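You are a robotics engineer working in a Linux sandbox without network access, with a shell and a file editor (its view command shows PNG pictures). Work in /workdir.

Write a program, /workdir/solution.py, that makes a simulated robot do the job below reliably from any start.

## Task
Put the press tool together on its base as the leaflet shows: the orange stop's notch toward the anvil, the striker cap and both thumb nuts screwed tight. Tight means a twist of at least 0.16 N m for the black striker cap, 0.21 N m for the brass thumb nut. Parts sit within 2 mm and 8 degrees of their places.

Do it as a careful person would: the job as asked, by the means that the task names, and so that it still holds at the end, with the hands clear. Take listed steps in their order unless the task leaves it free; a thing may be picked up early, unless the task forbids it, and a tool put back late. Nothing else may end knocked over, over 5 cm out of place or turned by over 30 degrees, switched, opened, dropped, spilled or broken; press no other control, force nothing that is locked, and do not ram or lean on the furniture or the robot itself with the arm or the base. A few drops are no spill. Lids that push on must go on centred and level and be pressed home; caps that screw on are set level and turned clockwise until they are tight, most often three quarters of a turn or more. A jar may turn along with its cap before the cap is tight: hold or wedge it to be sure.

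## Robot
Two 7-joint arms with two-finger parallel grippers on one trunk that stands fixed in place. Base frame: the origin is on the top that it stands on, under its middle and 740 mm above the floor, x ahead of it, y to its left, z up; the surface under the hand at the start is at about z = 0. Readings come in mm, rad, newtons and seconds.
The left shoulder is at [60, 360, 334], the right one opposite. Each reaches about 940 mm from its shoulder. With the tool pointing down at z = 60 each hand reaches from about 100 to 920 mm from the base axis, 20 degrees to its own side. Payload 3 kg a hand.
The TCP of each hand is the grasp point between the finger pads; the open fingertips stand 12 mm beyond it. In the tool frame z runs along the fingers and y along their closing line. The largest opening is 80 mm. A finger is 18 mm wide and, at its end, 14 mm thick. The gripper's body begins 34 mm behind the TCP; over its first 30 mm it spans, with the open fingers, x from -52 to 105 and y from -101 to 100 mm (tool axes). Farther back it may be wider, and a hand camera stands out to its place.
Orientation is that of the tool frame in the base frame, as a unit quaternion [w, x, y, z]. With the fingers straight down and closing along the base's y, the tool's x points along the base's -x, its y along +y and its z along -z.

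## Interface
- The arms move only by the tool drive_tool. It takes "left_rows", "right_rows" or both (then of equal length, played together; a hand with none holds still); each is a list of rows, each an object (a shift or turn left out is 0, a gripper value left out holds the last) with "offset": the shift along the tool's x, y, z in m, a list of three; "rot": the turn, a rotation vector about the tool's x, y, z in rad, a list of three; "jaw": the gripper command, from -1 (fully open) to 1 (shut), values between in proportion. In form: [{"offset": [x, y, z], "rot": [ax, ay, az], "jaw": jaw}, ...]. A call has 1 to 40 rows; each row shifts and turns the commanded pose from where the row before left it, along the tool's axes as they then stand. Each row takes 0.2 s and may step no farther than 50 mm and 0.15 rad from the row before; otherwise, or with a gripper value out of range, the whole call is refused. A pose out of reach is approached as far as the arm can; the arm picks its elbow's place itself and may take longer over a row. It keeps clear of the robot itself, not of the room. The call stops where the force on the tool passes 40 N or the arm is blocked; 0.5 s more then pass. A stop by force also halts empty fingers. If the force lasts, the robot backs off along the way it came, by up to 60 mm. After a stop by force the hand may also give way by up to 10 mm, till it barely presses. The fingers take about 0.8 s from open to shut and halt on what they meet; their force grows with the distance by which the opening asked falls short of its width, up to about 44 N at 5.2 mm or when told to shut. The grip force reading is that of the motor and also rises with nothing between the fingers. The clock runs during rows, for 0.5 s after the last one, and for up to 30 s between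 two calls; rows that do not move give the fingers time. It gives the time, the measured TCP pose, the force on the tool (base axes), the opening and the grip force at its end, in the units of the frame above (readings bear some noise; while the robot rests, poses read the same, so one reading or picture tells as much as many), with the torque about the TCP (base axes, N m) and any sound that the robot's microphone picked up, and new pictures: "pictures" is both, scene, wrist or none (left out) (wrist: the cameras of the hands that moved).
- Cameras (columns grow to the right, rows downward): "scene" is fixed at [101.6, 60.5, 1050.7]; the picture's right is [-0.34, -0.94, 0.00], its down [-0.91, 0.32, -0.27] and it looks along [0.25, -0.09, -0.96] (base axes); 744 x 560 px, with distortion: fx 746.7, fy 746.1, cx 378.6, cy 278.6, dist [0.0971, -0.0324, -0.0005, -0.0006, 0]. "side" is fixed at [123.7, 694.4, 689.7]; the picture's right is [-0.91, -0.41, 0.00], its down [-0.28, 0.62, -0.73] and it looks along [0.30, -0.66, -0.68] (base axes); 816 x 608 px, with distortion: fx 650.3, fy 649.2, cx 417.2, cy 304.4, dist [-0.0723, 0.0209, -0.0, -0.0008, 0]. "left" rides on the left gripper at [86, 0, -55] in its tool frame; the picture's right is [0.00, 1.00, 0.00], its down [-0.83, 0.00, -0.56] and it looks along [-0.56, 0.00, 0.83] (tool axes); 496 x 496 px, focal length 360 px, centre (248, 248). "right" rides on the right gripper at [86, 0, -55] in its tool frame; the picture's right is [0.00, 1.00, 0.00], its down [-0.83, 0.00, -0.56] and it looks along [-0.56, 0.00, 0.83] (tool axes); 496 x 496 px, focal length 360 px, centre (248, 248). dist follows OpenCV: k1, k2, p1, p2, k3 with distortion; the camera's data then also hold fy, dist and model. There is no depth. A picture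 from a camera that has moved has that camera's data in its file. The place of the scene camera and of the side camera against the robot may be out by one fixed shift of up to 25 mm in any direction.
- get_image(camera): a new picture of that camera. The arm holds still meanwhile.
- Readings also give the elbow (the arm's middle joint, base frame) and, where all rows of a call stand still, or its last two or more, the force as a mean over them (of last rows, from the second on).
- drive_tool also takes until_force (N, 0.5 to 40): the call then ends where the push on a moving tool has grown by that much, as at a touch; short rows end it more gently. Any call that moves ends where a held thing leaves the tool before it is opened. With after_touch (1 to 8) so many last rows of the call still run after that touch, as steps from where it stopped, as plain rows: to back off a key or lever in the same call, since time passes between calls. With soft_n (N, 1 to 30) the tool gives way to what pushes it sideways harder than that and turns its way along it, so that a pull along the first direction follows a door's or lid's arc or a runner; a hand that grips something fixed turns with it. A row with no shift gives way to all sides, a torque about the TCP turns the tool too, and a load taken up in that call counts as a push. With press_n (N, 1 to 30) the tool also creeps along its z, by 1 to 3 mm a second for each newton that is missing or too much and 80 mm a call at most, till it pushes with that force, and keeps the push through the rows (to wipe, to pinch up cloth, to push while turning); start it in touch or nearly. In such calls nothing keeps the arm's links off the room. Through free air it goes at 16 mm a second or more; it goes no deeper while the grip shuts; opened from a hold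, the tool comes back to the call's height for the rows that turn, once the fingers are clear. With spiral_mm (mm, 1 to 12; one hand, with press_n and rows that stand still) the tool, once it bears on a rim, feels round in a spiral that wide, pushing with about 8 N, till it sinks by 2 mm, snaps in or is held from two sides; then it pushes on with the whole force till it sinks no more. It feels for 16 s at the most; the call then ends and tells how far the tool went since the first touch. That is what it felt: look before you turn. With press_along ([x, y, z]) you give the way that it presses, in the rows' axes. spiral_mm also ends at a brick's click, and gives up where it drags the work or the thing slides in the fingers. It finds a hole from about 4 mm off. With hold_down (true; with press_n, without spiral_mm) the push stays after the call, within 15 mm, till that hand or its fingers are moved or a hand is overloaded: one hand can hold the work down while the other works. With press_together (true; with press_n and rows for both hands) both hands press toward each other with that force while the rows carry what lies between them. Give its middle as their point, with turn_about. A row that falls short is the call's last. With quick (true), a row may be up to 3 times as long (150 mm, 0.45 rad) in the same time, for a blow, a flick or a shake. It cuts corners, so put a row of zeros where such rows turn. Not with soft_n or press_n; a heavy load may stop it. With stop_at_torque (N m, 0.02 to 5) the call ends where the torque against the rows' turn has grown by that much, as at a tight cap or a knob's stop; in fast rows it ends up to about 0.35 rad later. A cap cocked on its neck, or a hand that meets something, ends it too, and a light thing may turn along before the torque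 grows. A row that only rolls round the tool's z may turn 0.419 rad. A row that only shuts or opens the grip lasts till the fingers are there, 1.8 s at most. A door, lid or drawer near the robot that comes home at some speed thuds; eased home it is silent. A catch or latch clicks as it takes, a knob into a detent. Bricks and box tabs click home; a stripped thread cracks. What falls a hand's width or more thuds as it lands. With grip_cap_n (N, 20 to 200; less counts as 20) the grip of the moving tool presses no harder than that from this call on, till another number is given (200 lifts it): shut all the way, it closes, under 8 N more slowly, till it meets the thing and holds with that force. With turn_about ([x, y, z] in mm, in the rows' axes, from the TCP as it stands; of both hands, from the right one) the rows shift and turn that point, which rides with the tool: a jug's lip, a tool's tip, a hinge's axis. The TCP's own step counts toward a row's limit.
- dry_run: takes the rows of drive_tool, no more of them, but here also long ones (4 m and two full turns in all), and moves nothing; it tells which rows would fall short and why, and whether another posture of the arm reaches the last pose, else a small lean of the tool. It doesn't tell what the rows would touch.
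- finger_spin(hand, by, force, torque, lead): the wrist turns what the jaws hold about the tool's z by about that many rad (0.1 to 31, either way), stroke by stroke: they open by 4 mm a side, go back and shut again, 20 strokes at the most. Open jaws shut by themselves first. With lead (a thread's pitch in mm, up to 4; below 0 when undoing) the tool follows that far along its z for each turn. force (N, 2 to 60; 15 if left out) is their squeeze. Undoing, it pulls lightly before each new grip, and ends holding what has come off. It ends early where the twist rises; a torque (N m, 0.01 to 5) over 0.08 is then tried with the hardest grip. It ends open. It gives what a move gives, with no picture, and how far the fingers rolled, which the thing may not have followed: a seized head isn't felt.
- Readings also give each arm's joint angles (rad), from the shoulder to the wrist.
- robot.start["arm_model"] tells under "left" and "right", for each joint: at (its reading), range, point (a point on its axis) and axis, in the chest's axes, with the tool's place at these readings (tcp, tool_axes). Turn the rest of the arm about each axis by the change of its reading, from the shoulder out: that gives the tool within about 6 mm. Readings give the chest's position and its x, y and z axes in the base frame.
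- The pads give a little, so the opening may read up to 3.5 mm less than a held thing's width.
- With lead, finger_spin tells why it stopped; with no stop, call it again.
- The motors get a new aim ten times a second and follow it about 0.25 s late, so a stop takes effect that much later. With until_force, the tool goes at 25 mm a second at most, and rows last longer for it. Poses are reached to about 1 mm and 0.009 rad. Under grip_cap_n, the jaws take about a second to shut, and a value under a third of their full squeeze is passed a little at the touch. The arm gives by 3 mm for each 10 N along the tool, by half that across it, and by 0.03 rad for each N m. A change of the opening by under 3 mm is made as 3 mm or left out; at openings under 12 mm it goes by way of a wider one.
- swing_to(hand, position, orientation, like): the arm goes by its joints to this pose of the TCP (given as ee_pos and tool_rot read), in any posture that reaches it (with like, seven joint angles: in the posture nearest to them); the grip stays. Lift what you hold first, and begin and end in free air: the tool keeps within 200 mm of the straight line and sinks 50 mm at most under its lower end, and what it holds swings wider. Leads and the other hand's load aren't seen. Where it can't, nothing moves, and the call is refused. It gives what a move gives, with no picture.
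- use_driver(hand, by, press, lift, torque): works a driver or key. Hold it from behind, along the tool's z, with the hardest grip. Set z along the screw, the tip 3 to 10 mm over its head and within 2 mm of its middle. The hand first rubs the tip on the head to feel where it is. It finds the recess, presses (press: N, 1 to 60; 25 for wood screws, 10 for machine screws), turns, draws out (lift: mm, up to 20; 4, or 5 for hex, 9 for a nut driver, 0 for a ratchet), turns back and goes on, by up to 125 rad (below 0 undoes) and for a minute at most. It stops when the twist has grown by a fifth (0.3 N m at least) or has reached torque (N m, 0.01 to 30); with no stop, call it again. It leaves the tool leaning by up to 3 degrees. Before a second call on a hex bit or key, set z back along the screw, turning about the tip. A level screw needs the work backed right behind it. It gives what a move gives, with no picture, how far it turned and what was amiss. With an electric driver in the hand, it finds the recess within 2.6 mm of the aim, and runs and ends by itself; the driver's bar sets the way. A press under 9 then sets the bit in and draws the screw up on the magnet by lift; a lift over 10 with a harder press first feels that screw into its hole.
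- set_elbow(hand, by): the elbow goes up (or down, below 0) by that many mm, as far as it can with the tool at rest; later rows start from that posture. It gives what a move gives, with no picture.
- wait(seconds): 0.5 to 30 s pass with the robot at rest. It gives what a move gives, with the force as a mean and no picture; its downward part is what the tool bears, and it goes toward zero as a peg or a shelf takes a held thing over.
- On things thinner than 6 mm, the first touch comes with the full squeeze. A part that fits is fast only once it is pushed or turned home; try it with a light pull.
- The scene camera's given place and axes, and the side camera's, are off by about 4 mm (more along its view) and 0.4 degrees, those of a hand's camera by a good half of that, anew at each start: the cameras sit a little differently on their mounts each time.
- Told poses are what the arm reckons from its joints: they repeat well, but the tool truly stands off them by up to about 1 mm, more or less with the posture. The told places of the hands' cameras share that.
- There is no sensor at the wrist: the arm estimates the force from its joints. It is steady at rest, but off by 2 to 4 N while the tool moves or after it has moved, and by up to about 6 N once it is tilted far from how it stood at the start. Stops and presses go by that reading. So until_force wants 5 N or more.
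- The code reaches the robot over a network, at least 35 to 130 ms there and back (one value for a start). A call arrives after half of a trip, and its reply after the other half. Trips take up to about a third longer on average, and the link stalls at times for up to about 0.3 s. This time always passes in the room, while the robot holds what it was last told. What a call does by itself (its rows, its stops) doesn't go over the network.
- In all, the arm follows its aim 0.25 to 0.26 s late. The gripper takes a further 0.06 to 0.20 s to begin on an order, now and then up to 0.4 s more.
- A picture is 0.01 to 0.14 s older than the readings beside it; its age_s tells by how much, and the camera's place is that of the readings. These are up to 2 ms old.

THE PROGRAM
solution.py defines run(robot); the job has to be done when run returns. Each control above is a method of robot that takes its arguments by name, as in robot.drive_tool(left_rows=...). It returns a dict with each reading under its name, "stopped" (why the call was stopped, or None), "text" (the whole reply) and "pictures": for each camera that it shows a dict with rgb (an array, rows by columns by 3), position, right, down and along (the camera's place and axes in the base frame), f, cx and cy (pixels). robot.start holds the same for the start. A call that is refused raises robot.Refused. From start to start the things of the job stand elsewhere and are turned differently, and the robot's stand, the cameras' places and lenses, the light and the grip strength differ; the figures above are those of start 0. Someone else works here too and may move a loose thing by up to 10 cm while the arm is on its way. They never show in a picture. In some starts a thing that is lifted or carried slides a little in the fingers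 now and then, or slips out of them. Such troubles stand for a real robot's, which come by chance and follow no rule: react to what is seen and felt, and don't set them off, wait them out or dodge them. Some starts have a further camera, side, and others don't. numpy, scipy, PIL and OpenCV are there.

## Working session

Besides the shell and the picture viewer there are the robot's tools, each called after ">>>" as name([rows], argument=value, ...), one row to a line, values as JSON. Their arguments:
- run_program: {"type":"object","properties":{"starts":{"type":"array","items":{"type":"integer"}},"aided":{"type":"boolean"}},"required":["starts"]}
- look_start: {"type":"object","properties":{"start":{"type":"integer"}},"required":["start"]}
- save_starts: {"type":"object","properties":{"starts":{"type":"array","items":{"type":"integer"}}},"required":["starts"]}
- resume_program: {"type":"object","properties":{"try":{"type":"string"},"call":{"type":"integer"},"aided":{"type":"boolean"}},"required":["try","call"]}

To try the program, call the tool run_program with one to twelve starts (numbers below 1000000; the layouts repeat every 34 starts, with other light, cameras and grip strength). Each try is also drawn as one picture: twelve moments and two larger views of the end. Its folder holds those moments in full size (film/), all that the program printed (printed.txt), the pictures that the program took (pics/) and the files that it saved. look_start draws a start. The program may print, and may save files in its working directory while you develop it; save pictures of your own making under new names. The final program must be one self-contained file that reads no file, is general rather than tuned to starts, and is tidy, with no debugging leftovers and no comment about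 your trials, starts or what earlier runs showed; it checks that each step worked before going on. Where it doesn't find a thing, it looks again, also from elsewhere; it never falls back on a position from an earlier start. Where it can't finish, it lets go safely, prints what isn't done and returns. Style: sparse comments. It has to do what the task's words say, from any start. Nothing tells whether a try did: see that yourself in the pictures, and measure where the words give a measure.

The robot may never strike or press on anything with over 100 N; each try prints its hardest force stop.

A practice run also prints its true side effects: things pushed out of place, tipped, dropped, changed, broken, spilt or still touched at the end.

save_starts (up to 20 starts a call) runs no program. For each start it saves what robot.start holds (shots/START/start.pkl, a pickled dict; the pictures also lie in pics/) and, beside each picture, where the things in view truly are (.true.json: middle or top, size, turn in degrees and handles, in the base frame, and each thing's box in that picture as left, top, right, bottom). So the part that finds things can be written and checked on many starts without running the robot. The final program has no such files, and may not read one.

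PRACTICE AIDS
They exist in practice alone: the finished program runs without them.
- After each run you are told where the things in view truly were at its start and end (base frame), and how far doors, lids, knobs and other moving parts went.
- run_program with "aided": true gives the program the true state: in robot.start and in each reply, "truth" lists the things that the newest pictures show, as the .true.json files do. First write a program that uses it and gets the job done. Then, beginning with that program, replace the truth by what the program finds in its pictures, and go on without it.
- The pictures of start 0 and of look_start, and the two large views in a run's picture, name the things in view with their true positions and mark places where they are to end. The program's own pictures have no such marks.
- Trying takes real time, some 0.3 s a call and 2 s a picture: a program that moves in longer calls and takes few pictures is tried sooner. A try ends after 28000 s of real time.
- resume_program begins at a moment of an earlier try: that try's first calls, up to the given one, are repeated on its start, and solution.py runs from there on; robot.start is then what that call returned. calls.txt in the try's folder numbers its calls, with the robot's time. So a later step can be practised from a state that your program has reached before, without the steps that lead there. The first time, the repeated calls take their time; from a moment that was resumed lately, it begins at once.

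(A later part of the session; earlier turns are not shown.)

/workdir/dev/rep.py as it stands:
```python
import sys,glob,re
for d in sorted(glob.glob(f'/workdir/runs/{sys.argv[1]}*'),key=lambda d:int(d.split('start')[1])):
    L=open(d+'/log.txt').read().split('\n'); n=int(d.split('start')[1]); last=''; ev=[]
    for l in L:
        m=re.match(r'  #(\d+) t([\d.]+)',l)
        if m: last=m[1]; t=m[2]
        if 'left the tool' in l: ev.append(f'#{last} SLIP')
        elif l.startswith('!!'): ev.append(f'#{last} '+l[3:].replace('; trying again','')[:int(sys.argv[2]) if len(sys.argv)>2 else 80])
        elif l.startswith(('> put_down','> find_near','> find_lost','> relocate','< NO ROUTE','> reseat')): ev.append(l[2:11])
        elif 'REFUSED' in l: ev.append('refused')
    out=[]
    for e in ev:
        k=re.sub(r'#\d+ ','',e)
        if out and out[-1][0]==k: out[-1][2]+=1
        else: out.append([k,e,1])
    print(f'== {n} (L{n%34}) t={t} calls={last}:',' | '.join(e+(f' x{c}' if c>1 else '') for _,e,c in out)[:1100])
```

>>> run_program(starts=[231,232,233,234,236,237,215,205,208,220,224,228], aided=true)

```text
start 231: the program ran to its end; ended at 952 s after 665 calls; force stops 1, the hardest at 40 N; side effects: none; picture: runs/030_start231/film.png
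truly, at the start (base frame, mm): press tool base middle [366.0, 97.0, 61.0], turned 97.0 degrees; brass anvil middle [188.0, -161.0, 11.0], turned -36.0 degrees; steel dowel middle [335.0, -260.0, 23.0], turned -88.0 degrees; steel dowel middle [336.0, -300.0, 23.0], turned -88.0 degrees; orange back stop middle [196.0, 114.0, 6.0], turned -42.0 degrees; black stop collar middle [131.0, -162.0, 13.0], turned 174.0 degrees; blue die spring middle [491.0, -318.0, 16.0], turned -38.0 degrees; black stop collar middle [172.0, -32.0, 13.0], turned -155.0 degrees; blue die spring middle [270.0, 67.0, 16.0], turned 127.0 degrees; silver stripper plate middle [230.0, 257.0, 18.0], turned -76.0 degrees; red top plate middle [100.0, 160.0, 10.0], turned 74.0 degrees; steel punch middle [139.0, -260.0, 34.0], turned -129.0 degrees; black striker cap middle [7.0, -177.0, 16.0], turned -47.0 degrees; brass thumb nut middle [204.0, -315.0, 8.0], turned -163.0 degrees; brass thumb nut middle [298.0, -169.0, 8.0], turned -161.0 degrees; press tool leaflet middle [556.0, -61.0, 133.0], turned -87.0 degrees
truly, at the end (base frame, mm): press tool base middle [365.0, 97.0, 61.0], turned 96.0 degrees; brass anvil middle [365.0, 97.0, 25.0], turned 128.0 degrees; steel dowel middle [332.0, 69.0, 31.0], turned -9.0 degrees; steel dowel middle [327.0, 117.0, 31.0], turned -71.0 degrees; orange back stop middle [332.0, 93.0, 30.0], turned 96.0 degrees; black stop collar middle [358.0, 157.0, 37.0], turned 106.0 degrees; blue die spring middle [358.0, 157.0, 74.0], turned 42.0 degrees; black stop collar middle [371.0, 38.0, 37.0], turned -177.0 degrees; blue die spring middle [372.0, 37.0, 74.0], turned 134.0 degrees; silver stripper plate middle [365.0, 97.0, 54.0], turned -84.0 degrees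; red top plate middle [365.0, 97.0, 100.0], turned -84.0 degrees; steel punch middle [365.0, 97.0, 85.0], turned 135.0 degrees; black striker cap middle [365.0, 97.0, 120.0], turned -131.0 degrees; brass thumb nut middle [358.0, 157.0, 112.0], turned 74.0 degrees; brass thumb nut middle [372.0, 37.0, 112.0], turned -138.0 degrees
The press tool is together.

start 232: the program ran to its end; ended at 838 s after 590 calls; force stops 0; side effects: none; picture: runs/030_start232/film.png
truly, at the start (base frame, mm): press tool base middle [340.0, 107.0, 61.0], turned 148.0 degrees; brass anvil middle [199.0, 55.0, 11.0], turned 78.0 degrees; steel dowel middle [345.0, -195.0, 23.0], turned -92.0 degrees; steel dowel middle [344.0, -235.0, 23.0], turned -92.0 degrees; orange back stop middle [145.0, 216.0, 6.0], turned 106.0 degrees; black stop collar middle [275.0, -93.0, 13.0], turned -110.0 degrees; blue die spring middle [124.0, -147.0, 16.0], turned 108.0 degrees; black stop collar middle [219.0, -208.0, 13.0], turned 166.0 degrees; blue die spring middle [114.0, 41.0, 16.0], turned -58.0 degrees; silver stripper plate middle [248.0, 366.0, 18.0], turned -107.0 degrees; red top plate middle [433.0, 331.0, 21.0], turned 172.0 degrees; steel punch middle [406.0, -193.0, 34.0], turned 175.0 degrees; black striker cap middle [287.0, -376.0, 16.0], turned -73.0 degrees; brass thumb nut middle [128.0, 101.0, 8.0], turned -109.0 degrees; brass thumb nut middle [398.0, -70.0, 8.0], turned 176.0 degrees; press tool leaflet middle [567.0, 65.0, 133.0], turned -93.0 degrees
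truly, at the end (base frame, mm): press tool base middle [340.0, 107.0, 61.0], turned 148.0 degrees; brass anvil middle [340.0, 106.0, 25.0], turned 91.0 degrees; steel dowel middle [341.0, 63.0, 31.0], turned -78.0 degrees; steel dowel middle [301.0, 89.0, 31.0], turned -89.0 degrees; orange back stop middle [323.0, 78.0, 30.0], turned 148.0 degrees; black stop collar middle [391.0, 74.0, 37.0], turned -114.0 degrees; blue die spring middle [289.0, 139.0, 74.0], turned 65.0 degrees; black stop collar middle [289.0, 139.0, 37.0], turned -159.0 degrees; blue die spring middle [390.0, 75.0, 74.0], turned -16.0 degrees; silver stripper plate middle [340.0, 107.0, 54.0], turned 148.0 degrees; red top plate middle [340.0, 107.0, 100.0], turned 147.0 degrees; steel punch middle [340.0, 106.0, 85.0], turned -138.0 degrees; black striker cap middle [340.0, 107.0, 120.0], turned -136.0 degrees; brass thumb nut middle [289.0, 139.0, 112.0], turned -141.0 degrees; brass thumb nut middle [391.0, 75.0, 112.0], turned 136.0 degrees
The press tool is together.

start 233: the program ran to its end; ended at 779 s after 530 calls; force stops 0; side effects: none; picture: runs/030_start233/film.png
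truly, at the start (base frame, mm): press tool base middle [341.0, -65.0, 61.0], turned -125.0 degrees; brass anvil middle [320.0, -199.0, 11.0], turned -178.0 degrees; steel dowel middle [352.0, -381.0, 23.0], turned -76.0 degrees; steel dowel middle [361.0, -420.0, 23.0], turned -76.0 degrees; orange back stop middle [201.0, -17.0, 6.0], turned 65.0 degrees; black stop collar middle [141.0, -253.0, 13.0], turned -87.0 degrees; blue die spring middle [124.0, -198.0, 16.0], turned 146.0 degrees; black stop collar middle [264.0, -343.0, 13.0], turned 119.0 degrees; blue die spring middle [502.0, -484.0, 16.0], turned -107.0 degrees; silver stripper plate middle [167.0, 165.0, 18.0], turned -104.0 degrees; red top plate middle [292.0, 213.0, 19.0], turned -125.0 degrees; steel punch middle [400.0, -571.0, 34.0], turned 180.0 degrees; black striker cap middle [416.0, -225.0, 16.0], turned 4.0 degrees; brass thumb nut middle [517.0, -428.0, 8.0], turned -103.0 degrees; brass thumb nut middle [200.0, -417.0, 8.0], turned 74.0 degrees; press tool leaflet middle [577.0, -84.0, 133.0], turned -91.0 degrees
truly, at the end (base frame, mm): press tool base middle [341.0, -65.0, 61.0], turned -125.0 degrees; brass anvil middle [341.0, -65.0, 25.0], turned -152.0 degrees; steel dowel middle [384.0, -65.0, 31.0], turned 10.0 degrees; steel dowel middle [357.0, -105.0, 31.0], turned 130.0 degrees; orange back stop middle [368.0, -84.0, 30.0], turned -124.0 degrees; black stop collar middle [375.0, -15.0, 37.0], turned -29.0 degrees; blue die spring middle [375.0, -15.0, 74.0], turned -116.0 degrees; black stop collar middle [307.0, -114.0, 37.0], turned -175.0 degrees; blue die spring middle [307.0, -114.0, 74.0], turned -66.0 degrees; silver stripper plate middle [341.0, -64.0,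 54.0], turned -125.0 degrees; red top plate middle [341.0, -65.0, 100.0], turned -125.0 degrees; steel punch middle [341.0, -65.0, 85.0], turned -80.0 degrees; black striker cap middle [341.0, -65.0, 120.0], turned -1.0 degrees; brass thumb nut middle [375.0, -15.0, 112.0], turned -67.0 degrees; brass thumb nut middle [307.0, -114.0, 112.0], turned 72.0 degrees
The press tool is together.

start 234: the program ran to its end; ended at 825 s after 592 calls; force stops 0; side effects: none; picture: runs/030_start234/film.png
truly, at the start (base frame, mm): press tool base middle [310.0, -248.0, 61.0], turned -73.0 degrees; brass anvil middle [361.0, -439.0, 11.0], turned 90.0 degrees; steel dowel middle [313.0, -550.0, 23.0], turned -53.0 degrees; steel dowel middle [337.0, -582.0, 23.0], turned -53.0 degrees; orange back stop middle [199.0, -63.0, 6.0], turned 84.0 degrees; black stop collar middle [203.0, -305.0, 13.0], turned -23.0 degrees; blue die spring middle [210.0, -628.0, 16.0], turned -69.0 degrees; black stop collar middle [397.0, -387.0, 13.0], turned 36.0 degrees; blue die spring middle [201.0, -428.0, 16.0], turned -47.0 degrees; silver stripper plate middle [270.0, 61.0, 18.0], turned -81.0 degrees; red top plate middle [364.0, -5.0, 19.0], turned -73.0 degrees; steel punch middle [433.0, -644.0, 34.0], turned 178.0 degrees; black striker cap middle [446.0, -508.0, 16.0], turned 107.0 degrees; brass thumb nut middle [115.0, -574.0, 8.0], turned -58.0 degrees; brass thumb nut middle [511.0, -431.0, 8.0], turned -168.0 degrees; press tool leaflet middle [575.0, -152.0, 133.0], turned -89.0 degrees
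truly, at the end (base frame, mm): press tool base middle [310.0, -248.0, 61.0], turned -73.0 degrees; brass anvil middle [309.0, -248.0, 25.0], turned -178.0 degrees; steel dowel middle [337.0, -215.0, 31.0], turned 17.0 degrees; steel dowel middle [351.0, -261.0, 31.0], turned 16.0 degrees; orange back stop middle [342.0, -238.0, 30.0], turned -72.0 degrees; black stop collar middle [292.0, -191.0, 37.0], turned 22.0 degrees; blue die spring middle [328.0, -305.0, 74.0], turned 7.0 degrees; black stop collar middle [327.0, -306.0, 37.0], turned 39.0 degrees; blue die spring middle [292.0, -191.0, 74.0], turned 9.0 degrees; silver stripper plate middle [310.0, -249.0, 54.0], turned -73.0 degrees; red top plate middle [310.0, -248.0, 100.0], turned -74.0 degrees; steel punch middle [310.0, -248.0, 85.0], turned -120.0 degrees; black striker cap middle [310.0, -248.0, 120.0], turned 152.0 degrees; brass thumb nut middle [327.0, -306.0, 112.0], turned -36.0 degrees; brass thumb nut middle [292.0, -191.0, 112.0], turned -55.0 degrees
The press tool is together.

start 236: the program ran to its end; ended at 766 s after 542 calls; force stops 0; side effects: none; picture: runs/030_start236/film.png
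truly, at the start (base frame, mm): press tool base middle [340.0, -19.0, 61.0], turned 8.0 degrees; brass anvil middle [297.0, -248.0, 11.0], turned 58.0 degrees; steel dowel middle [387.0, -303.0, 23.0], turned -91.0 degrees; steel dowel middle [386.0, -343.0, 23.0], turned -91.0 degrees; orange back stop middle [251.0, 330.0, 6.0], turned -152.0 degrees; black stop collar middle [127.0, -6.0, 13.0], turned -63.0 degrees; blue die spring middle [159.0, 83.0, 16.0], turned -5.0 degrees; black stop collar middle [207.0, -331.0, 13.0], turned -143.0 degrees; blue die spring middle [193.0, -260.0, 16.0], turned 41.0 degrees; silver stripper plate middle [237.0, 208.0, 18.0], turned -86.0 degrees; red top plate middle [371.0, 178.0, 24.0], turned 136.0 degrees; steel punch middle [565.0, -399.0, 34.0], turned 94.0 degrees; black striker cap middle [481.0, -340.0, 16.0], turned -59.0 degrees; brass thumb nut middle [369.0, -143.0, 8.0], turned -166.0 degrees; brass thumb nut middle [443.0, -133.0, 8.0], turned 161.0 degrees; press tool leaflet middle [594.0, 46.0, 133.0], turned -89.0 degrees
truly, at the end (base frame, mm): press tool base middle [340.0, -19.0, 61.0], turned 9.0 degrees; brass anvil middle [339.0, -19.0, 25.0], turned 97.0 degrees; steel dowel middle [311.0, 13.0, 31.0], turned -126.0 degrees; steel dowel middle [358.0, 20.0, 31.0], turned -81.0 degrees; orange back stop middle [335.0, 14.0, 30.0], turned 9.0 degrees; black stop collar middle [280.0, -28.0, 37.0], turned -40.0 degrees; blue die spring middle [280.0, -28.0, 74.0], turned -41.0 degrees; black stop collar middle [399.0, -10.0, 37.0], turned -59.0 degrees; blue die spring middle [399.0, -10.0, 74.0], turned 95.0 degrees; silver stripper plate middle [340.0, -19.0, 54.0], turned -171.0 degrees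; red top plate middle [339.0, -19.0, 100.0], turned -172.0 degrees; black striker cap middle [339.0, -19.0, 120.0], turned -7.0 degrees; brass thumb nut middle [280.0, -28.0, 112.0], turned -136.0 degrees; brass thumb nut middle [399.0, -10.0, 112.0], turned 114.0 degrees
The press tool is together.

start 237: the program ran to its end; ended at 804 s after 539 calls; force stops 0; side effects: none; picture: runs/030_start237/film.png
truly, at the start (base frame, mm): press tool base middle [371.0, -122.0, 61.0], turned 178.0 degrees; brass anvil middle [283.0, 107.0, 11.0], turned 80.0 degrees; steel dowel middle [368.0, -289.0, 23.0], turned -82.0 degrees; steel dowel middle [373.0, -328.0, 23.0], turned -82.0 degrees; orange back stop middle [347.0, -8.0, 6.0], turned -22.0 degrees; black stop collar middle [478.0, 152.0, 13.0], turned 44.0 degrees; blue die spring middle [256.0, -408.0, 16.0], turned 120.0 degrees; black stop collar middle [267.0, -241.0, 13.0], turned 4.0 degrees; blue die spring middle [166.0, -115.0, 16.0], turned -53.0 degrees; silver stripper plate middle [351.0, 258.0, 18.0], turned -75.0 degrees; red top plate middle [158.0, 96.0, 10.0], turned 102.0 degrees; steel punch middle [216.0, -471.0, 34.0], turned 110.0 degrees; black striker cap middle [199.0, -271.0, 16.0], turned 74.0 degrees; brass thumb nut middle [242.0, -56.0, 8.0], turned 84.0 degrees; brass thumb nut middle [517.0, -423.0, 8.0], turned -136.0 degrees; press tool leaflet middle [623.0, -26.0, 133.0], turned -88.0 degrees
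truly, at the end (base frame, mm): press tool base middle [371.0, -121.0, 61.0], turned 178.0 degrees; brass anvil middle [370.0, -121.0, 25.0], turned 78.0 degrees; steel dowel middle [393.0, -158.0, 31.0], turned -107.0 degrees; steel dowel middle [345.0, -156.0, 31.0], turned -79.0 degrees; orange back stop middle [369.0, -155.0, 30.0], turned 178.0 degrees; black stop collar middle [311.0, -119.0, 37.0], turned 11.0 degrees; blue die spring middle [310.0, -118.0, 74.0], turned 43.0 degrees; black stop collar middle [431.0, -124.0, 37.0], turned 32.0 degrees; blue die spring middle [431.0, -124.0, 74.0], turned -11.0 degrees; silver stripper plate middle [371.0, -121.0, 54.0], turned -2.0 degrees; red top plate middle [371.0, -121.0, 100.0], turned -3.0 degrees; steel punch middle [371.0, -121.0, 85.0], turned 155.0 degrees; black striker cap middle [371.0, -121.0, 120.0], turned 113.0 degrees; brass thumb nut middle [430.0, -124.0, 112.0], turned 32.0 degrees; brass thumb nut middle [311.0, -119.0, 112.0], turned 77.0 degrees
The press tool is together.

start 215: the program ran to its end; ended at 1062 s after 703 calls; force stops 1, the hardest at 40 N; side effects: none; picture: runs/030_start215/film.png
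truly, at the start (base frame, mm): press tool base middle [339.0, -436.0, 61.0], turned -88.0 degrees; brass anvil middle [240.0, -387.0, 11.0], turned -79.0 degrees; steel dowel middle [339.0, -677.0, 23.0], turned -86.0 degrees; steel dowel middle [342.0, -717.0, 23.0], turned -86.0 degrees; orange back stop middle [233.0, -49.0, 6.0], turned 17.0 degrees; black stop collar middle [431.0, -712.0, 13.0], turned 174.0 degrees; blue die spring middle [125.0, -760.0, 16.0], turned 179.0 degrees; black stop collar middle [103.0, -584.0, 13.0], turned -117.0 degrees; blue die spring middle [390.0, -290.0, 16.0], turned -150.0 degrees; silver stripper plate middle [240.0, -186.0, 18.0], turned -95.0 degrees; red top plate middle [413.0, -176.0, 23.0], turned -168.0 degrees; steel punch middle [302.0, -593.0, 34.0], turned 72.0 degrees; black striker cap middle [118.0, -668.0, 16.0], turned -78.0 degrees; brass thumb nut middle [209.0, -476.0, 8.0], turned 132.0 degrees; brass thumb nut middle [187.0, -875.0, 8.0], turned 166.0 degrees; yellow flat plunger middle [368.0, 37.0, 21.0], turned -90.0 degrees
truly, at the end (base frame, mm): press tool base middle [339.0, -436.0, 61.0], turned -88.0 degrees; brass anvil middle [339.0, -436.0, 25.0], turned -93.0 degrees; steel dowel middle [373.0, -410.0, 31.0], turned -57.0 degrees; steel dowel middle [375.0, -458.0, 31.0], turned -42.0 degrees; orange back stop middle [372.0, -435.0, 30.0], turned -88.0 degrees; black stop collar middle [340.0, -495.0, 37.0], turned -155.0 degrees; blue die spring middle [341.0, -496.0, 74.0], turned -127.0 degrees; black stop collar middle [337.0, -375.0, 37.0], turned -66.0 degrees; blue die spring middle [336.0, -375.0, 74.0], turned -173.0 degrees; silver stripper plate middle [339.0, -435.0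, 54.0], turned -88.0 degrees; red top plate middle [338.0, -435.0, 100.0], turned 92.0 degrees; steel punch middle [338.0, -435.0, 85.0], turned 105.0 degrees; black striker cap middle [338.0, -435.0, 120.0], turned -16.0 degrees; brass thumb nut middle [336.0, -376.0, 112.0], turned -119.0 degrees; brass thumb nut middle [341.0, -496.0, 112.0], turned 170.0 degrees
The press tool is together.

start 205: the program ran to its end; ended at 670 s after 259 calls; force stops 4, the hardest at 55 N; side effects: lock leaflet was pushed out of place; picture: runs/030_start205/film.png
truly, at the start (base frame, mm): press tool base middle [187.0, 117.0, 61.0], turned -39.0 degrees; brass anvil middle [281.0, -141.0, 11.0], turned -52.0 degrees; steel dowel middle [372.0, -169.0, 23.0], turned -106.0 degrees; steel dowel middle [361.0, -208.0, 23.0], turned -106.0 degrees; orange back stop middle [300.0, -19.0, 6.0], turned 11.0 degrees; black stop collar middle [160.0, -219.0, 13.0], turned -56.0 degrees; blue die spring middle [212.0, -149.0, 16.0], turned -93.0 degrees; black stop collar middle [173.0, -35.0, 13.0], turned -113.0 degrees; blue die spring middle [252.0, -213.0, 16.0], turned 132.0 degrees; silver stripper plate middle [358.0, 346.0, 18.0], turned -94.0 degrees; red top plate middle [463.0, 404.0, 20.0], turned -87.0 degrees; steel punch middle [395.0, -61.0, 34.0], turned -45.0 degrees; black striker cap middle [275.0, -352.0, 16.0], turned 29.0 degrees; brass thumb nut middle [449.0, -294.0, 8.0], turned -152.0 degrees; brass thumb nut middle [444.0, -204.0, 8.0], turned 34.0 degrees; press tool leaflet middle [590.0, -47.0, 133.0], turned -88.0 degrees
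truly, at the end (base frame, mm): press tool base middle [187.0, 117.0, 61.0], turned -39.0 degrees; brass anvil middle [186.0, 118.0, 29.0], turned 82.0 degrees; steel dowel middle [191.0, 160.0, 31.0], turned -70.0 degrees; steel dowel middle [359.0, -220.0, 24.0], turned 174.0 degrees; orange back stop middle [300.0, -19.0, 6.0], turned 11.0 degrees; black stop collar middle [160.0, -219.0, 13.0], turned -56.0 degrees; blue die spring middle [212.0, -149.0, 16.0], turned -93.0 degrees; black stop collar middle [173.0, -35.0, 13.0], turned -113.0 degrees; blue die spring middle [252.0, -213.0, 16.0], turned 132.0 degrees; silver stripper plate middle [358.0, 346.0, 18.0], turned -94.0 degrees; red top plate middle [463.0, 404.0, 20.0], turned -87.0 degrees; steel punch middle [395.0, -61.0, 34.0], turned -45.0 degrees; black striker cap middle [275.0, -352.0, 16.0], turned 29.0 degrees; brass thumb nut middle [449.0, -294.0, 8.0], turned -152.0 degrees; brass thumb nut middle [444.0, -204.0, 8.0], turned 34.0 degrees
Giving up: the left arm was stopped on its way: stopped (left hand): the force on the tool passed its limit at 52 N (the readings are from after the stop); the commanded pose is now the measured one
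Not done: dowel, stop, collar, collar, stripper, spring, spring, plate, punch, cap, nut, nut

start 208: the program ran to its end; ended at 848 s after 636 calls; force stops 0; side effects: none; picture: runs/030_start208/film.png
truly, at the start (base frame, mm): press tool base middle [265.0, 12.0, 61.0], turned -90.0 degrees; brass anvil middle [329.0, -138.0, 11.0], turned 170.0 degrees; steel dowel middle [335.0, -313.0, 23.0], turned -60.0 degrees; steel dowel middle [355.0, -347.0, 23.0], turned -60.0 degrees; orange back stop middle [379.0, -48.0, 6.0], turned 61.0 degrees; black stop collar middle [316.0, 202.0, 13.0], turned 45.0 degrees; blue die spring middle [80.0, -100.0, 16.0], turned 139.0 degrees; black stop collar middle [162.0, -78.0, 13.0], turned 53.0 degrees; blue die spring middle [407.0, 110.0, 16.0], turned -154.0 degrees; silver stripper plate middle [221.0, 298.0, 18.0], turned -79.0 degrees; red top plate middle [133.0, 148.0, 10.0], turned -11.0 degrees; steel punch middle [141.0, -281.0, 34.0], turned -73.0 degrees; black striker cap middle [346.0, -227.0, 16.0], turned -111.0 degrees; brass thumb nut middle [184.0, -162.0, 8.0], turned -137.0 degrees; brass thumb nut middle [273.0, -176.0, 8.0], turned 167.0 degrees; press tool leaflet middle [550.0, -61.0, 133.0], turned -91.0 degrees
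truly, at the end (base frame, mm): press tool base middle [265.0, 12.0, 61.0], turned -90.0 degrees; brass anvil middle [266.0, 12.0, 25.0], turned -175.0 degrees; steel dowel middle [301.0, 36.0, 31.0], turned 31.0 degrees; steel dowel middle [301.0, -12.0, 31.0], turned -32.0 degrees; orange back stop middle [299.0, 12.0, 30.0], turned -89.0 degrees; black stop collar middle [265.0, 71.0, 37.0], turned 45.0 degrees; blue die spring middle [266.0, -48.0, 74.0], turned -160.0 degrees; black stop collar middle [266.0, -48.0, 37.0], turned 83.0 degrees; blue die spring middle [265.0, 72.0, 74.0], turned 176.0 degrees; silver stripper plate middle [266.0, 12.0, 54.0], turned -90.0 degrees; red top plate middle [265.0, 12.0, 100.0], turned -90.0 degrees; steel punch middle [266.0, 13.0, 85.0], turned -70.0 degrees; black striker cap middle [265.0, 12.0, 120.0], turned -139.0 degrees; brass thumb nut middle [266.0, -48.0, 112.0], turned -155.0 degrees; brass thumb nut middle [265.0, 72.0, 112.0], turned 153.0 degrees
The press tool is together.

start 220: the program ran to its end; ended at 862 s after 620 calls; force stops 0; side effects: none; picture: runs/030_start220/film.png
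truly, at the start (base frame, mm): press tool base middle [317.0, -113.0, 61.0], turned 91.0 degrees; brass anvil middle [266.0, -386.0, 11.0], turned 31.0 degrees; steel dowel middle [366.0, -447.0, 23.0], turned -98.0 degrees; steel dowel middle [360.0, -486.0, 23.0], turned -98.0 degrees; orange back stop middle [334.0, 48.0, 6.0], turned -23.0 degrees; black stop collar middle [143.0, -203.0, 13.0], turned -21.0 degrees; blue die spring middle [210.0, -201.0, 16.0], turned -76.0 degrees; black stop collar middle [252.0, -442.0, 13.0], turned -144.0 degrees; blue die spring middle [445.0, -286.0, 16.0], turned 136.0 degrees; silver stripper plate middle [224.0, 193.0, 18.0], turned -105.0 degrees; red top plate middle [465.0, -72.0, 10.0], turned -90.0 degrees; steel punch middle [160.0, -259.0, 34.0], turned 139.0 degrees; black striker cap middle [146.0, -550.0, 16.0], turned 65.0 degrees; brass thumb nut middle [464.0, -372.0, 8.0], turned -138.0 degrees; brass thumb nut middle [269.0, -252.0, 8.0], turned -132.0 degrees; press tool leaflet middle [622.0, -150.0, 133.0], turned -89.0 degrees
truly, at the end (base frame, mm): press tool base middle [316.0, -113.0, 61.0], turned 91.0 degrees; brass anvil middle [316.0, -113.0, 25.0], turned -12.0 degrees; steel dowel middle [281.0, -138.0, 31.0], turned 32.0 degrees; steel dowel middle [280.0, -90.0, 31.0], turned 105.0 degrees; orange back stop middle [282.0, -114.0, 30.0], turned 91.0 degrees; black stop collar middle [318.0, -173.0, 37.0], turned 25.0 degrees; blue die spring middle [317.0, -172.0, 74.0], turned -67.0 degrees; black stop collar middle [315.0, -53.0, 37.0], turned 142.0 degrees; blue die spring middle [314.0, -53.0, 74.0], turned 166.0 degrees; silver stripper plate middle [317.0, -113.0, 54.0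], turned -89.0 degrees; red top plate middle [316.0, -112.0, 100.0], turned -89.0 degrees; steel punch middle [316.0, -113.0, 85.0], turned -175.0 degrees; black striker cap middle [316.0, -112.0, 120.0], turned 51.0 degrees; brass thumb nut middle [315.0, -53.0, 112.0], turned -121.0 degrees; brass thumb nut middle [318.0, -173.0, 112.0], turned -155.0 degrees
The press tool is together.

start 224: the program ran to its end; ended at 772 s after 541 calls; force stops 0; side effects: none; picture: runs/030_start224/film.png
truly, at the start (base frame, mm): press tool base middle [298.0, 13.0, 61.0], turned -162.0 degrees; brass anvil middle [374.0, -104.0, 11.0], turned 46.0 degrees; steel dowel middle [376.0, -253.0, 23.0], turned -77.0 degrees; steel dowel middle [386.0, -292.0, 23.0], turned -77.0 degrees; orange back stop middle [139.0, -53.0, 6.0], turned 176.0 degrees; black stop collar middle [437.0, 62.0, 13.0], turned 76.0 degrees; blue die spring middle [432.0, 5.0, 16.0], turned 45.0 degrees; black stop collar middle [138.0, 2.0, 13.0], turned 118.0 degrees; blue die spring middle [188.0, -122.0, 16.0], turned -157.0 degrees; silver stripper plate middle [228.0, 263.0, 18.0], turned -89.0 degrees; red top plate middle [413.0, 274.0, 17.0], turned 101.0 degrees; steel punch middle [302.0, -129.0, 34.0], turned -131.0 degrees; black striker cap middle [279.0, -274.0, 16.0], turned 175.0 degrees; brass thumb nut middle [489.0, -309.0, 8.0], turned -163.0 degrees; brass thumb nut middle [245.0, 138.0, 8.0], turned 154.0 degrees; wooden pin block middle [387.0, -298.0, 10.0], turned -77.0 degrees
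truly, at the end (base frame, mm): press tool base middle [298.0, 13.0, 61.0], turned -162.0 degrees; brass anvil middle [298.0, 13.0, 25.0], turned 48.0 degrees; steel dowel middle [332.0, -14.0, 31.0], turned -84.0 degrees; steel dowel middle [286.0, -28.0, 31.0], turned -74.0 degrees; orange back stop middle [309.0, -19.0, 30.0], turned -162.0 degrees; black stop collar middle [355.0, 31.0, 37.0], turned 54.0 degrees; blue die spring middle [355.0, 32.0, 74.0], turned 44.0 degrees; black stop collar middle [241.0, -5.0, 37.0], turned 130.0 degrees; blue die spring middle [241.0, -5.0, 74.0], turned -140.0 degrees; silver stripper plate middle [298.0, 13.0, 54.0], turned -162.0 degrees; red top plate middle [298.0, 13.0, 100.0], turned 18.0 degrees; steel punch middle [298.0, 13.0, 85.0], turned -141.0 degrees; black striker cap middle [298.0, 13.0, 120.0], turned -154.0 degrees; brass thumb nut middle [241.0, -6.0, 112.0], turned -73.0 degrees; brass thumb nut middle [355.0, 31.0, 112.0], turned 102.0 degrees
The press tool is together.

start 228: the program ran to its end; ended at 777 s after 565 calls; force stops 0; side effects: none; picture: runs/030_start228/film.png
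truly, at the start (base frame, mm): press tool base middle [192.0, 18.0, 61.0], turned -55.0 degrees; brass anvil middle [327.0, 125.0, 11.0], turned 72.0 degrees; steel dowel middle [392.0, -299.0, 23.0], turned -112.0 degrees; steel dowel middle [376.0, -336.0, 23.0], turned -112.0 degrees; orange back stop middle [256.0, 288.0, 6.0], turned 127.0 degrees; black stop collar middle [326.0, -51.0, 13.0], turned -97.0 degrees; blue die spring middle [444.0, 82.0, 16.0], turned -121.0 degrees; black stop collar middle [318.0, 0.0, 13.0], turned 72.0 degrees; blue die spring middle [280.0, -299.0, 16.0], turned -145.0 degrees; silver stripper plate middle [393.0, 256.0, 18.0], turned -91.0 degrees; red top plate middle [495.0, 312.0, 20.0], turned 82.0 degrees; steel punch middle [462.0, -221.0, 34.0], turned -67.0 degrees; black striker cap middle [500.0, -341.0, 16.0], turned -154.0 degrees; brass thumb nut middle [462.0, -507.0, 8.0], turned 127.0 degrees; brass thumb nut middle [412.0, -13.0, 8.0], turned -145.0 degrees; wooden plate rest middle [448.0, 252.0, 7.0], turned -94.0 degrees
truly, at the end (base frame, mm): press tool base middle [192.0, 18.0, 61.0], turned -55.0 degrees; brass anvil middle [192.0, 18.0, 25.0], turned 48.0 degrees; steel dowel middle [208.0, 58.0, 31.0], turned 5.0 degrees; steel dowel middle [235.0, 19.0, 31.0], turned -100.0 degrees; orange back stop middle [220.0, 37.0, 30.0], turned -55.0 degrees; black stop collar middle [227.0, -31.0, 37.0], turned -92.0 degrees; blue die spring middle [157.0, 67.0, 74.0], turned -93.0 degrees; black stop collar middle [157.0, 67.0, 37.0], turned 94.0 degrees; blue die spring middle [227.0, -31.0, 74.0], turned -108.0 degrees; silver stripper plate middle [193.0, 17.0, 54.0], turned -55.0 degrees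; red top plate middle [192.0, 18.0, 100.0], turned 125.0 degrees; steel punch middle [192.0, 18.0, 85.0], turned -46.0 degrees; black striker cap middle [192.0, 18.0, 120.0], turned -45.0 degrees; brass thumb nut middle [227.0, -31.0, 112.0], turned 180.0 degrees; brass thumb nut middle [158.0, 67.0, 112.0], turned -165.0 degrees
The press tool is together.
```

```bash
cd /workdir; python3 dev/rep.py 030 170 | head -90
```

```text
== 205 (L1) t=669.5 calls=259: refused x17 | #78 SLIP x4 | find_lost | NO ROUTE  | find_near | #138 no hand can take the dowel | find_near | #180 no hand can take the dowel | find_near x2 | #242 no hand can take the dowel | #246 the left arm was stopped on its way: stopped (left hand): the force on the tool passed its limit at 40 N (the readings are from after the stop); the commanded pose is now | #250 the left arm was stopped on its way: stopped (left hand): the force on the tool passed its limit at 55 N (the readings are from after the stop); the commanded pose is now | #254 the left arm was stopped on its way: stopped (left hand): the force on the tool passed its limit at 40 N (the readings are from after the stop); the commanded pose is now | #258 Giving up: the left arm was stopped on its way: stopped (left hand): the force on the tool passed its limit at 52 N (the readings are from after the stop); the commanded  | #259 Not done: dowel, stop, collar, collar, stripper, spring, spring, plate, punch, cap, nut, nut
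== 208 (L4) t=848.1 calls=636: refused x16 | #176 the right arm finds no clear way | refused | #636 The press tool is together.
== 215 (L11) t=1062.3 calls=703: find_near | #630 the right hand could not turn back | #668 the nut did not come tight | #703 The press tool is together.
== 220 (L16) t=861.7 calls=620: refused | #226 the plate has tipped in the fingers | put_down  | #620 The press tool is together.
== 224 (L20) t=772.2 calls=541: find_near | #276 the cap slid in the fingers | #541 The press tool is together.
== 228 (L24) t=776.5 calls=565: #565 The press tool is together.
== 231 (L27) t=951.8 calls=665: NO ROUTE  | find_near | refused x16 | #291 the right arm finds no clear way | refused | #665 The press tool is together.
== 232 (L28) t=838.1 calls=590: #114 the stop did not go in | #174 SLIP x2 | find_lost | refused | #590 The press tool is together.
== 233 (L29) t=778.7 calls=530: #530 The press tool is together.
== 234 (L30) t=824.5 calls=592: #592 The press tool is together.
== 236 (L32) t=765.6 calls=542: #542 The press tool is together.
== 237 (L33) t=804.1 calls=539: #321 SLIP x2 | find_lost | #539 The press tool is together.
```

```bash
cd /workdir; cut -c1-210 runs/030_start205/log.txt | head -130
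```

```text
  #1 t2.8 drive l [546.5 122.  370.3] F [-0.1  0.  -1.2] Tz -0.17 gap 80.1 0.1   
  #2 t4.6 drive r [ 587.1 -309.9  370.4] F [-3.   0.7  3.2] Tz -0.06 gap 80.1 0.1   
  #3 t7.6 swing r [ 380.3 -298.4  308.9] F [-3.4 -0.9  3.5] Tz 0.04 gap 80.1 0.2   
  #4 pic right
  #5 t13.4 swing r [ 360.1 -205.4  321.8] F [-1.6 -1.2  1.6] Tz -0.11 gap 80.1 0.0   
  #6 t16.4 swing r [ 292.5 -137.2  247.2] F [-2.4 -0.2  2.3] Tz 0.09 gap 80.1 0.0   
  #7 pic right
  #8 t23.1 swing r [ 350.6 -269.2  361.1] F [-2.4 -1.9  0. ] Tz -0.05 gap 80.1 0.1   
  #9 t24.1 swing r [ 350.4 -269.2  309.2] F [-2.2 -0.1  1.3] Tz 0.17 gap 80.1 0.1   
  #10 pic right
  #11 t25.7 swing r [ 328.7 -129.7  308.7] F [-2.1 -1.3  2.8] Tz 0.03 gap 80.1 0.1   
  #12 pic right
  #13 t31.0 swing r [ 331.8 -129.4  308.5] F [-2.4 -2.   1.8] Tz 0.08 gap 80.1 0.0   
  #14 pic right
  #15 t35.6 swing r [ 528.8 -359.9  625.9] F [ 0.5 -1.2  1.2] Tz 0.16 gap 80.1 0.1   
  #16 t40.3 swing l [331.8  89.9 309.2] F [ 0.2 -0.8  0.7] Tz -0.15 gap 80.1 0.0   
  #17 pic left
  #18 t46.5 swing l [328.7  89.9 308.3] F [-0.8  0.1  0.1] Tz -0.13 gap 80.1 0.0   
  #19 pic left
  #20 t48.9 swing l [350.2 229.8 308.8] F [0.4 0.3 0.1] Tz -0.07 gap 80.1 0.2   
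  #21 pic left
  #22 t55.2 swing l [331.9 309.8 308.8] F [-0.3  0.5  1.2] Tz -0.13 gap 80.1 0.1   
  #23 pic left
< inventory  missing {} -540.0 740.0 17.6s
     <base [187.2 114.7  60.8] tilt 0 s0.65 sh0.65 n1276 t0.92 c0.04 err [ 0.2 -2.3 -0.2] true tilt 0>
     <plate [463.7 405.5  21.2] tilt 8 s0.61 sh0.71 n325 t1.00 c0.15 err [0.7 1.5 1.2] true tilt 7>
     <stripper [358.3 344.7  18. ] tilt 0 s0.68 sh0.68 n488 t0.90 c0.14 err [ 0.3 -1.3  0. ] true tilt 0>
     <block [ 358.5 -213.    10. ] tilt 0 s0.70 sh0.70 n519 t0.96 c0.01 >
     <rack [412.7 339.8   7. ] tilt 0 s0.66 sh0.66 n426 t0.65 c0.12 err [-0.3  0.8  0. ] true tilt 0>
     <stop [299.3 -18.9   6. ] tilt 0 s0.70 sh0.70 n415 t0.87 c0.01 err [-0.7  0.1  0. ] true tilt 0>
     <anvil [ 280.4 -140.2   11. ] tilt 0 s0.79 sh0.79 n248 t0.96 c0.00 err [-0.6  0.8  0. ] true tilt 0>
     <nut [ 443.5 -203.3    8. ] tilt 0 s0.74 sh0.74 n161 t0.93 c0.00 err [-0.5  0.7  0. ] true tilt 0>
     <nut [ 448.1 -293.1    8. ] tilt 0 s0.60 sh0.60 n218 t0.89 c0.00 err [-0.9  0.9  0. ] true tilt 0>
     <collar [ 159.5 -218.8   13. ] tilt 0 s0.82 sh0.82 n170 t0.88 c0.00 err [-0.5  0.2  0. ] true tilt 0>
     <cap [ 274.6 -350.8   16. ] tilt 0 s0.64 sh0.64 n301 t0.92 c0.00 err [-0.4  1.2  0. ] true tilt 0>
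     <collar [170.7 -34.6  13. ] tilt 0 s0.58 sh0.58 n169 t0.80 c0.00 err [-2.3  0.4  0. ] true tilt 0>
     <spring [ 251.6 -211.9   16. ] tilt 0 s0.93 sh0.93 n224 t0.96 c0.00 err [-0.4  1.1  0. ] true tilt 0>
     <spring [ 210.6 -148.7   16. ] tilt 0 s0.62 sh0.62 n256 t0.95 c0.02 err [-1.4  0.3  0. ] true tilt 0>
     <punch [394.7 -60.4  33.5] tilt 0 s0.65 sh0.65 n354 t0.92 c0.00 err [-0.3  0.6 -0.5] true tilt 0>
     <dowel [ 371.4 -167.6   23. ] tilt 0 s0.59 sh0.59 n120 t0.91 c0.40 err [-0.6  1.4  0. ] true tilt 0>
     <dowel [ 359.9 -206.9   23. ] tilt 0 s0.62 sh0.63 n127 t0.77 c0.40 err [-1.1  1.1  0. ] true tilt 0>
< clutter [([322.0, 545.0], [52.0, 70.0])]
  #24 t78.3 swing l [592.  405.6 174.5] F [ 0.8 -0.5  0.4] Tz -0.11 gap 80.1 0.1   
  #25 pic left
  #26 t80.9 swing l [517.2 544.7 233.1] F [-0.1  0.1  1.1] Tz -0.2 gap 80.1 0.0   
  #27 t84.7 swing l [528.7 359.7 626. ] F [0.1 0.8 0.3] Tz -0.25 gap 80.1 0.0   
  #28 t87.5 swing r [427.7 213.6 150.1] F [-2.6 -0.6  3.5] Tz 0.1 gap 80.1 0.0   
  #29 REFUSED swing_to it found no way there; nothing moved [335.4 405.5 175. ] [1.43, 1.09, -0.3, 0.83, -0.02, 1.16, 1.3]
  #30 t89.2 swing r [409.9 320.2 165.3] F [-1.  -1.9  2.5] Tz 0.19 gap 80.1 0.1   
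  #31 REFUSED swing_to it found no way there; nothing moved [335.4 405.5 175. ] [1.43, 1.09, -0.3, 0.83, -0.02, 1.16, 1.3]
  #32 t90.5 swing r [381.  365.4 171. ] F [-1.  -2.   2.2] Tz 0.1 gap 80.1 0.1   
  #33 REFUSED swing_to it found no way there; nothing moved [335.4 405.5 175. ] [1.43, 1.09, -0.3, 0.83, -0.02, 1.16, 1.3]
  #34 t91.7 swing r [360.7 386.5 172.7] F [-1.1 -0.5  2.2] Tz 0.17 gap 80.1 0.0   
  #35 REFUSED swing_to it found no way there; nothing moved [335.4 405.5 175. ] [1.43, 1.09, -0.3, 0.83, -0.02, 1.16, 1.3]
  #36 REFUSED swing_to it found no way there; nothing moved [335.4 405.5 175. ] [1.43, 1.09, -0.3, 0.83, -0.02, 1.16, 1.3]
  #37 t92.8 swing r [349.  395.7 173.2] F [-1.8 -2.6  1.7] Tz 0.23 gap 80.1 0.2   
  #38 REFUSED swing_to it found no way there; nothing moved [335.4 405.5 175. ] [1.43, 1.09, -0.3, 0.83, -0.02, 1.16, 1.3]
  #39 t93.9 swing r [343.1 400.4 174.2] F [-1.7 -2.4 -0.1] Tz 0.21 gap 80.1 0.0   
  #40 REFUSED swing_to it found no way there; nothing moved [335.4 405.5 175. ] [1.43, 1.09, -0.3, 0.83, -0.02, 1.16, 1.3]
  #41 REFUSED swing_to it found no way there; nothing moved [339.3 403.  174.4] [1.41, 1.09, -0.28, 0.83, -0.04, 1.16, 1.31]
  #42 REFUSED swing_to it found no way there; nothing moved [335.4 405.5 175. ] [1.43, 1.09, -0.3, 0.83, -0.02, 1.16, 1.3]
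  #43 REFUSED swing_to it found no way there; nothing moved [339.3 403.  174.4] [1.41, 1.09, -0.28, 0.83, -0.04, 1.16, 1.31]
  #44 REFUSED swing_to it found no way there; nothing moved [341.2 401.8 174.2] [1.4, 1.08, -0.27, 0.83, -0.05, 1.16, 1.31]
  #45 t95.3 swing r [342.1 401.2 173.9] F [-1.1 -3.1 -0.1] Tz 0.23 gap 80.1 0.0   
  #46 t96.2 swing r [340.7 402.2 173.6] F [-0.7 -2.8 -0.1] Tz 0.24 gap 80.1 0.0   
  #47 REFUSED swing_to it found no way there; nothing moved [339.3 403.  174.4] [1.41, 1.09, -0.28, 0.83, -0.04, 1.16, 1.31]
  #48 REFUSED swing_to it found no way there; nothing moved [339.9 402.4 173.6] [1.4, 1.09, -0.27, 0.82, -0.05, 1.17, 1.31]
  #49 REFUSED swing_to it found no way there; nothing moved [335.4 405.5 175. ] [1.43, 1.09, -0.3, 0.83, -0.02, 1.16, 1.3]
  #50 REFUSED swing_to it found no way there; nothing moved [338.  403.6 173.8] [1.41, 1.09, -0.28, 0.82, -0.04, 1.17, 1.31]
  #51 REFUSED swing_to it found no way there; nothing moved [339.2 402.7 173.2] [1.4, 1.09, -0.27, 0.82, -0.05, 1.17, 1.31]
  #52 REFUSED swing_to it found no way there; nothing moved [339.9 402.2 173. ] [1.4, 1.09, -0.26, 0.82, -0.06, 1.17, 1.31]
  #53 t98.7 swing r [481.8 298.2 219.8] F [-1.  -0.2  2.3] Tz 0.09 gap 80.1 0.1   
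  #54 t102.0 swing r [ 529.5 -359.   625. ] F [-1.7 -0.7  1.2] Tz 0.02 gap 80.1 0.1   
  #55 t104.8 swing l [386.6 405.9 206.1] F [-0.4  1.   0.2] Tz -0.19 gap 80.1 0.0   
  #56 pic left
< inspect <plate [463.4 404.6  19.9] tilt 7 s0.61 sh0.71 n325 t1.00 c0.15 err [ 0.4  0.6 -0.1] true tilt 7> [<plate [463.4 404.6  19.9] tilt 7 s0.67 sh0.74 n500 t0.98 c0.11 err [ 0.4  0.6 -0.1] true tilt 7>] ke
  #57 t110.8 swing l [435.3 344.5 202.8] F [-1.3  0.   0.9] Tz -0.15 gap 80.1 0.0   
  #58 pic left
  #59 t116.2 swing l [528.8 360.  625.9] F [-0.7  0.4 -1.3] Tz -0.21 gap 80.1 0.1   
  #60 t119.6 swing r [333.1 241.7 207.3] F [-1.7  0.5  2.6] Tz 0.14 gap 80.1 0.0   
  #61 t121.2 swing r [281.2 344.6 203.4] F [-3.5 -1.7  3.2] Tz 0.04 gap 80.1 0.0   
  #62 pic right
< inspect <stripper [357.7 345.9  18. ] tilt 0 s0.68 sh0.68 n488 t0.90 c0.14 err [-0.3 -0.1  0. ] true tilt 0> [<stripper [357.7 345.9  18. ] tilt 0 s0.62 sh0.62 n390 t0.90 c0.12 err [-0.3 -0.1  0. ] true tilt 
< direct_pick -> [leg(left 0.7 gap 52) grip(30 0.0 askew 0.0 lie 0) leg(left 3.3 gap 38)] 2.6s
> pick <anvil [ 280.4 -140.2   11. ] tilt 0 s0.79 sh0.79 n248 t0.96 c0.00 err [-0.6  0.8  0. ] true tilt 0> leg(left 0.7 gap 52) grip(30 0.0 askew 0.0 lie 0) leg(left 3.3 gap 38)
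  #63 t126.2 drive l [528.9 359.9 625.7] F [-0.3 -0.2 -1.1] Tz -0.21 gap 52.0 0.0   
  #64 t129.0 swing r [567.5  10.8 349.9] F [-3.3 -2.1  2.6] Tz 0.01 gap 80.1 0.1   
  #65 t131.8 swing r [ 528.4 -359.4  625.7] F [-4.3 -1.8  0.8] Tz 0.06 gap 80.1 0.1   
  #66 t134.5 swing l [ 279.8 -140.1   83.6] F [-0.4 -0.2  0.3] Tz -0.1 gap 52.0 0.0   
  #67 pic left
< find_part -> True <anvil [ 282.3 -140.8   11. ] tilt 0 s0.87 sh0.87 n88 t0.93 c0.00 err [1.3 0.2 0. ] true tilt 0> 0.1s
  #68 t136.4 drive l [ 282.2 -140.9   48.8] F [-0.7 -1.5  0.5] Tz -0.12 gap 52.0 0.1   
  #69 t138.1 drive l [ 281.9 -140.7   23.8] F [-0.5 -0.4  1.3] Tz -0.13 gap 52.0 0.0 {'until_force': 12}  
  #70 pic left
< find_part -> True <anvil [ 282.3 -141.4   11. ] tilt 0 s0.86 sh0.86 n92 t0.82 c0.00 err [ 1.3 -0.4  0. ] true tilt 0> 0.1s
  #71 t139.2 drive l [ 282.8 -141.2   23.8] F [-0.3  0.2  1.1] Tz -0.07 gap 52.0 0.0   
  #72 t140.4 drive l [ 282.6 -141.4   23.9] F [-0.2  0.5  0.9] Tz -0.09 gap 29.1 37.2   
  #73 t141.6 drive l [ 282.1 -140.3   83.6] F [-0.5  0.7  0.5] Tz -0.11 gap 29.1 37.7   
> deliver left seat:anvil
  #74 t143.9 swing l [ 276.  -169.2  140.2] F [ 1.  -2.  -0.1] Tz -0.3 gap 29.1 38.2   
  #75 t145.6 swing l [ 295.9 -124.5  174.1] F [ 2.1 -0.8 -0.3] Tz -0.51 gap 29.1 37.2   
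  #76 t147.4 swing l [274.5 -20.  171.4] F [ 0.6 -1.5  1.1] Tz -0.38 gap 29.1 37.9   
  #77 t149.2 swing l [178.5  92.6 161. ] F [ 0.  -1.  -1.3] Tz -0.29 gap 29.1 37.9   
  #78 t150.8 swing l [187.2 114.  118.2] F [-1.  -0.4  0.1] Tz -0.15 gap 0.0 26.2  the held thing left the tool; the commanded pose is now the  
!! the left arm was stopped on its way: stopped (left hand): the held thing left the tool; the commanded pose is now the measured one; trying again
> recover seat:anvil
  #79 t152.4 wait r [ 528.7 -359.4  625.4] F [-1.8 -2.2  1.8] Tz 0.07 gap 80.1 0.0 {'seconds': 1.0}  
  #80 t153.2 drive l [187.2 114.  118.2] F [-1.1 -0.8 -0.1] Tz -0.13 gap 0.0 26.0   
  #81 t155.8 drive l [187.7 114.8 161.8] F [ 0.2 -0.5  0.2] Tz -0.15 gap 0.0 26.1 {'until_force': 20}  
  #82 t157.4 drive l [187.6 114.8 161.7] F [ 0.1 -0.9  0.4] Tz -0.16 gap 80.1 0.0   
  #83 t161.8 swing l [445.2 -47.6 411.2] F [-0.3 -0.6  0.2] Tz -0.27 gap 80.1 0.1   
  #84 t164.3 swing l [528.4 360.2 626.1] F [-0.1  0.4  0.2] Tz -0.31 gap 80.1 0.1   
  #85 t169.1 swing r [234.8 141.8 177. ] F [-1.2 -2.   1.4] Tz 0.03 gap 80.1 0.0   
  #86 pic right
< find_base -> True <base [185.4 116.6  60.8] tilt 0 s0.85 sh0.85 n496 t0.86 c0.01 err [-1.6 -0.4 -0.2] true tilt 0> 0.1s
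< height_over_seat -> 2.45 <anvil [185.4 116.6  27.6] tilt 0 s0.37 sh0.37 n60 t0.79 c0.42 err [-0.6 -1.4 -1.4] true tilt 17> <anvil [185.4 116.6  27.5] tilt 0 s0.37 sh0.37 n60 t0.80 c0.42 err [-0.6 -1.4 -1.5] t
< measure -> 2.45 0.4s
< direct_pick -> [leg(right 1.5 gap 30) grip(8 0.0 askew 0.0 lie 0) leg(right 1.4 gap 16)] 0.7s
> pick <dowel [ 371.4 -167.6   23. ] tilt 0 s0.59 sh0.59 n120 t0.91 c0.40 err [-0.6  1.4  0. ] true tilt 0> leg(right 1.5 gap 30) grip(8 0.0 askew 0.0 lie 0) leg(right 1.4 gap 16)
  #87 t171.4 drive r [234.7 142.  176.5] F [-0.9 -1.9  1.5] Tz 0.02 gap 30.2 0.0   
  #88 t173.3 swing r [ 372.  -167.9   95.7] F [-3.8 -1.6  4.5] Tz 0.17 gap 30.2 0.0   
  #89 pic right
< find_part -> True <dowel [ 372.  -168.6   23. ] tilt 0 s0.70 sh0.70 n48 t1.00 c0.29 err [0.  0.4 0. ] true tilt 0> 0.1s
  #90 t175.1 drive r [ 372.3 -168.5   61.1] F [-3.7 -0.6  1.6] Tz 0.02 gap 30.2 0.1   
  #91 t176.7 drive r [ 372.1 -168.3   36.1] F [-1.9 -0.7  1.8] Tz 0.13 gap 30.2 0.1 {'until_force': 12}  
  #92 pic right
< find_part -> True <dowel [ 372.  -168.9   23. ] tilt 0 s0.53 sh0.53 n54 t1.00 c0.18 err [0.  0.1 0. ] true tilt 0> 0.1s
  #93 t177.8 drive r [ 372.3 -169.4   36.1] F [-2.2 -1.   1.6] Tz 0.11 gap 30.2 0.0   
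  #94 t178.8 drive r [ 372.3 -169.3   36.1] F [-2.1 -1.   1.6] Tz 0.12 gap 7.0 38.3   
  #95 t180.0 drive r [ 372.2 -168.7   96.5] F [-2.9 -1.   2.2] Tz -0.09 gap 7.0 37.5   
```

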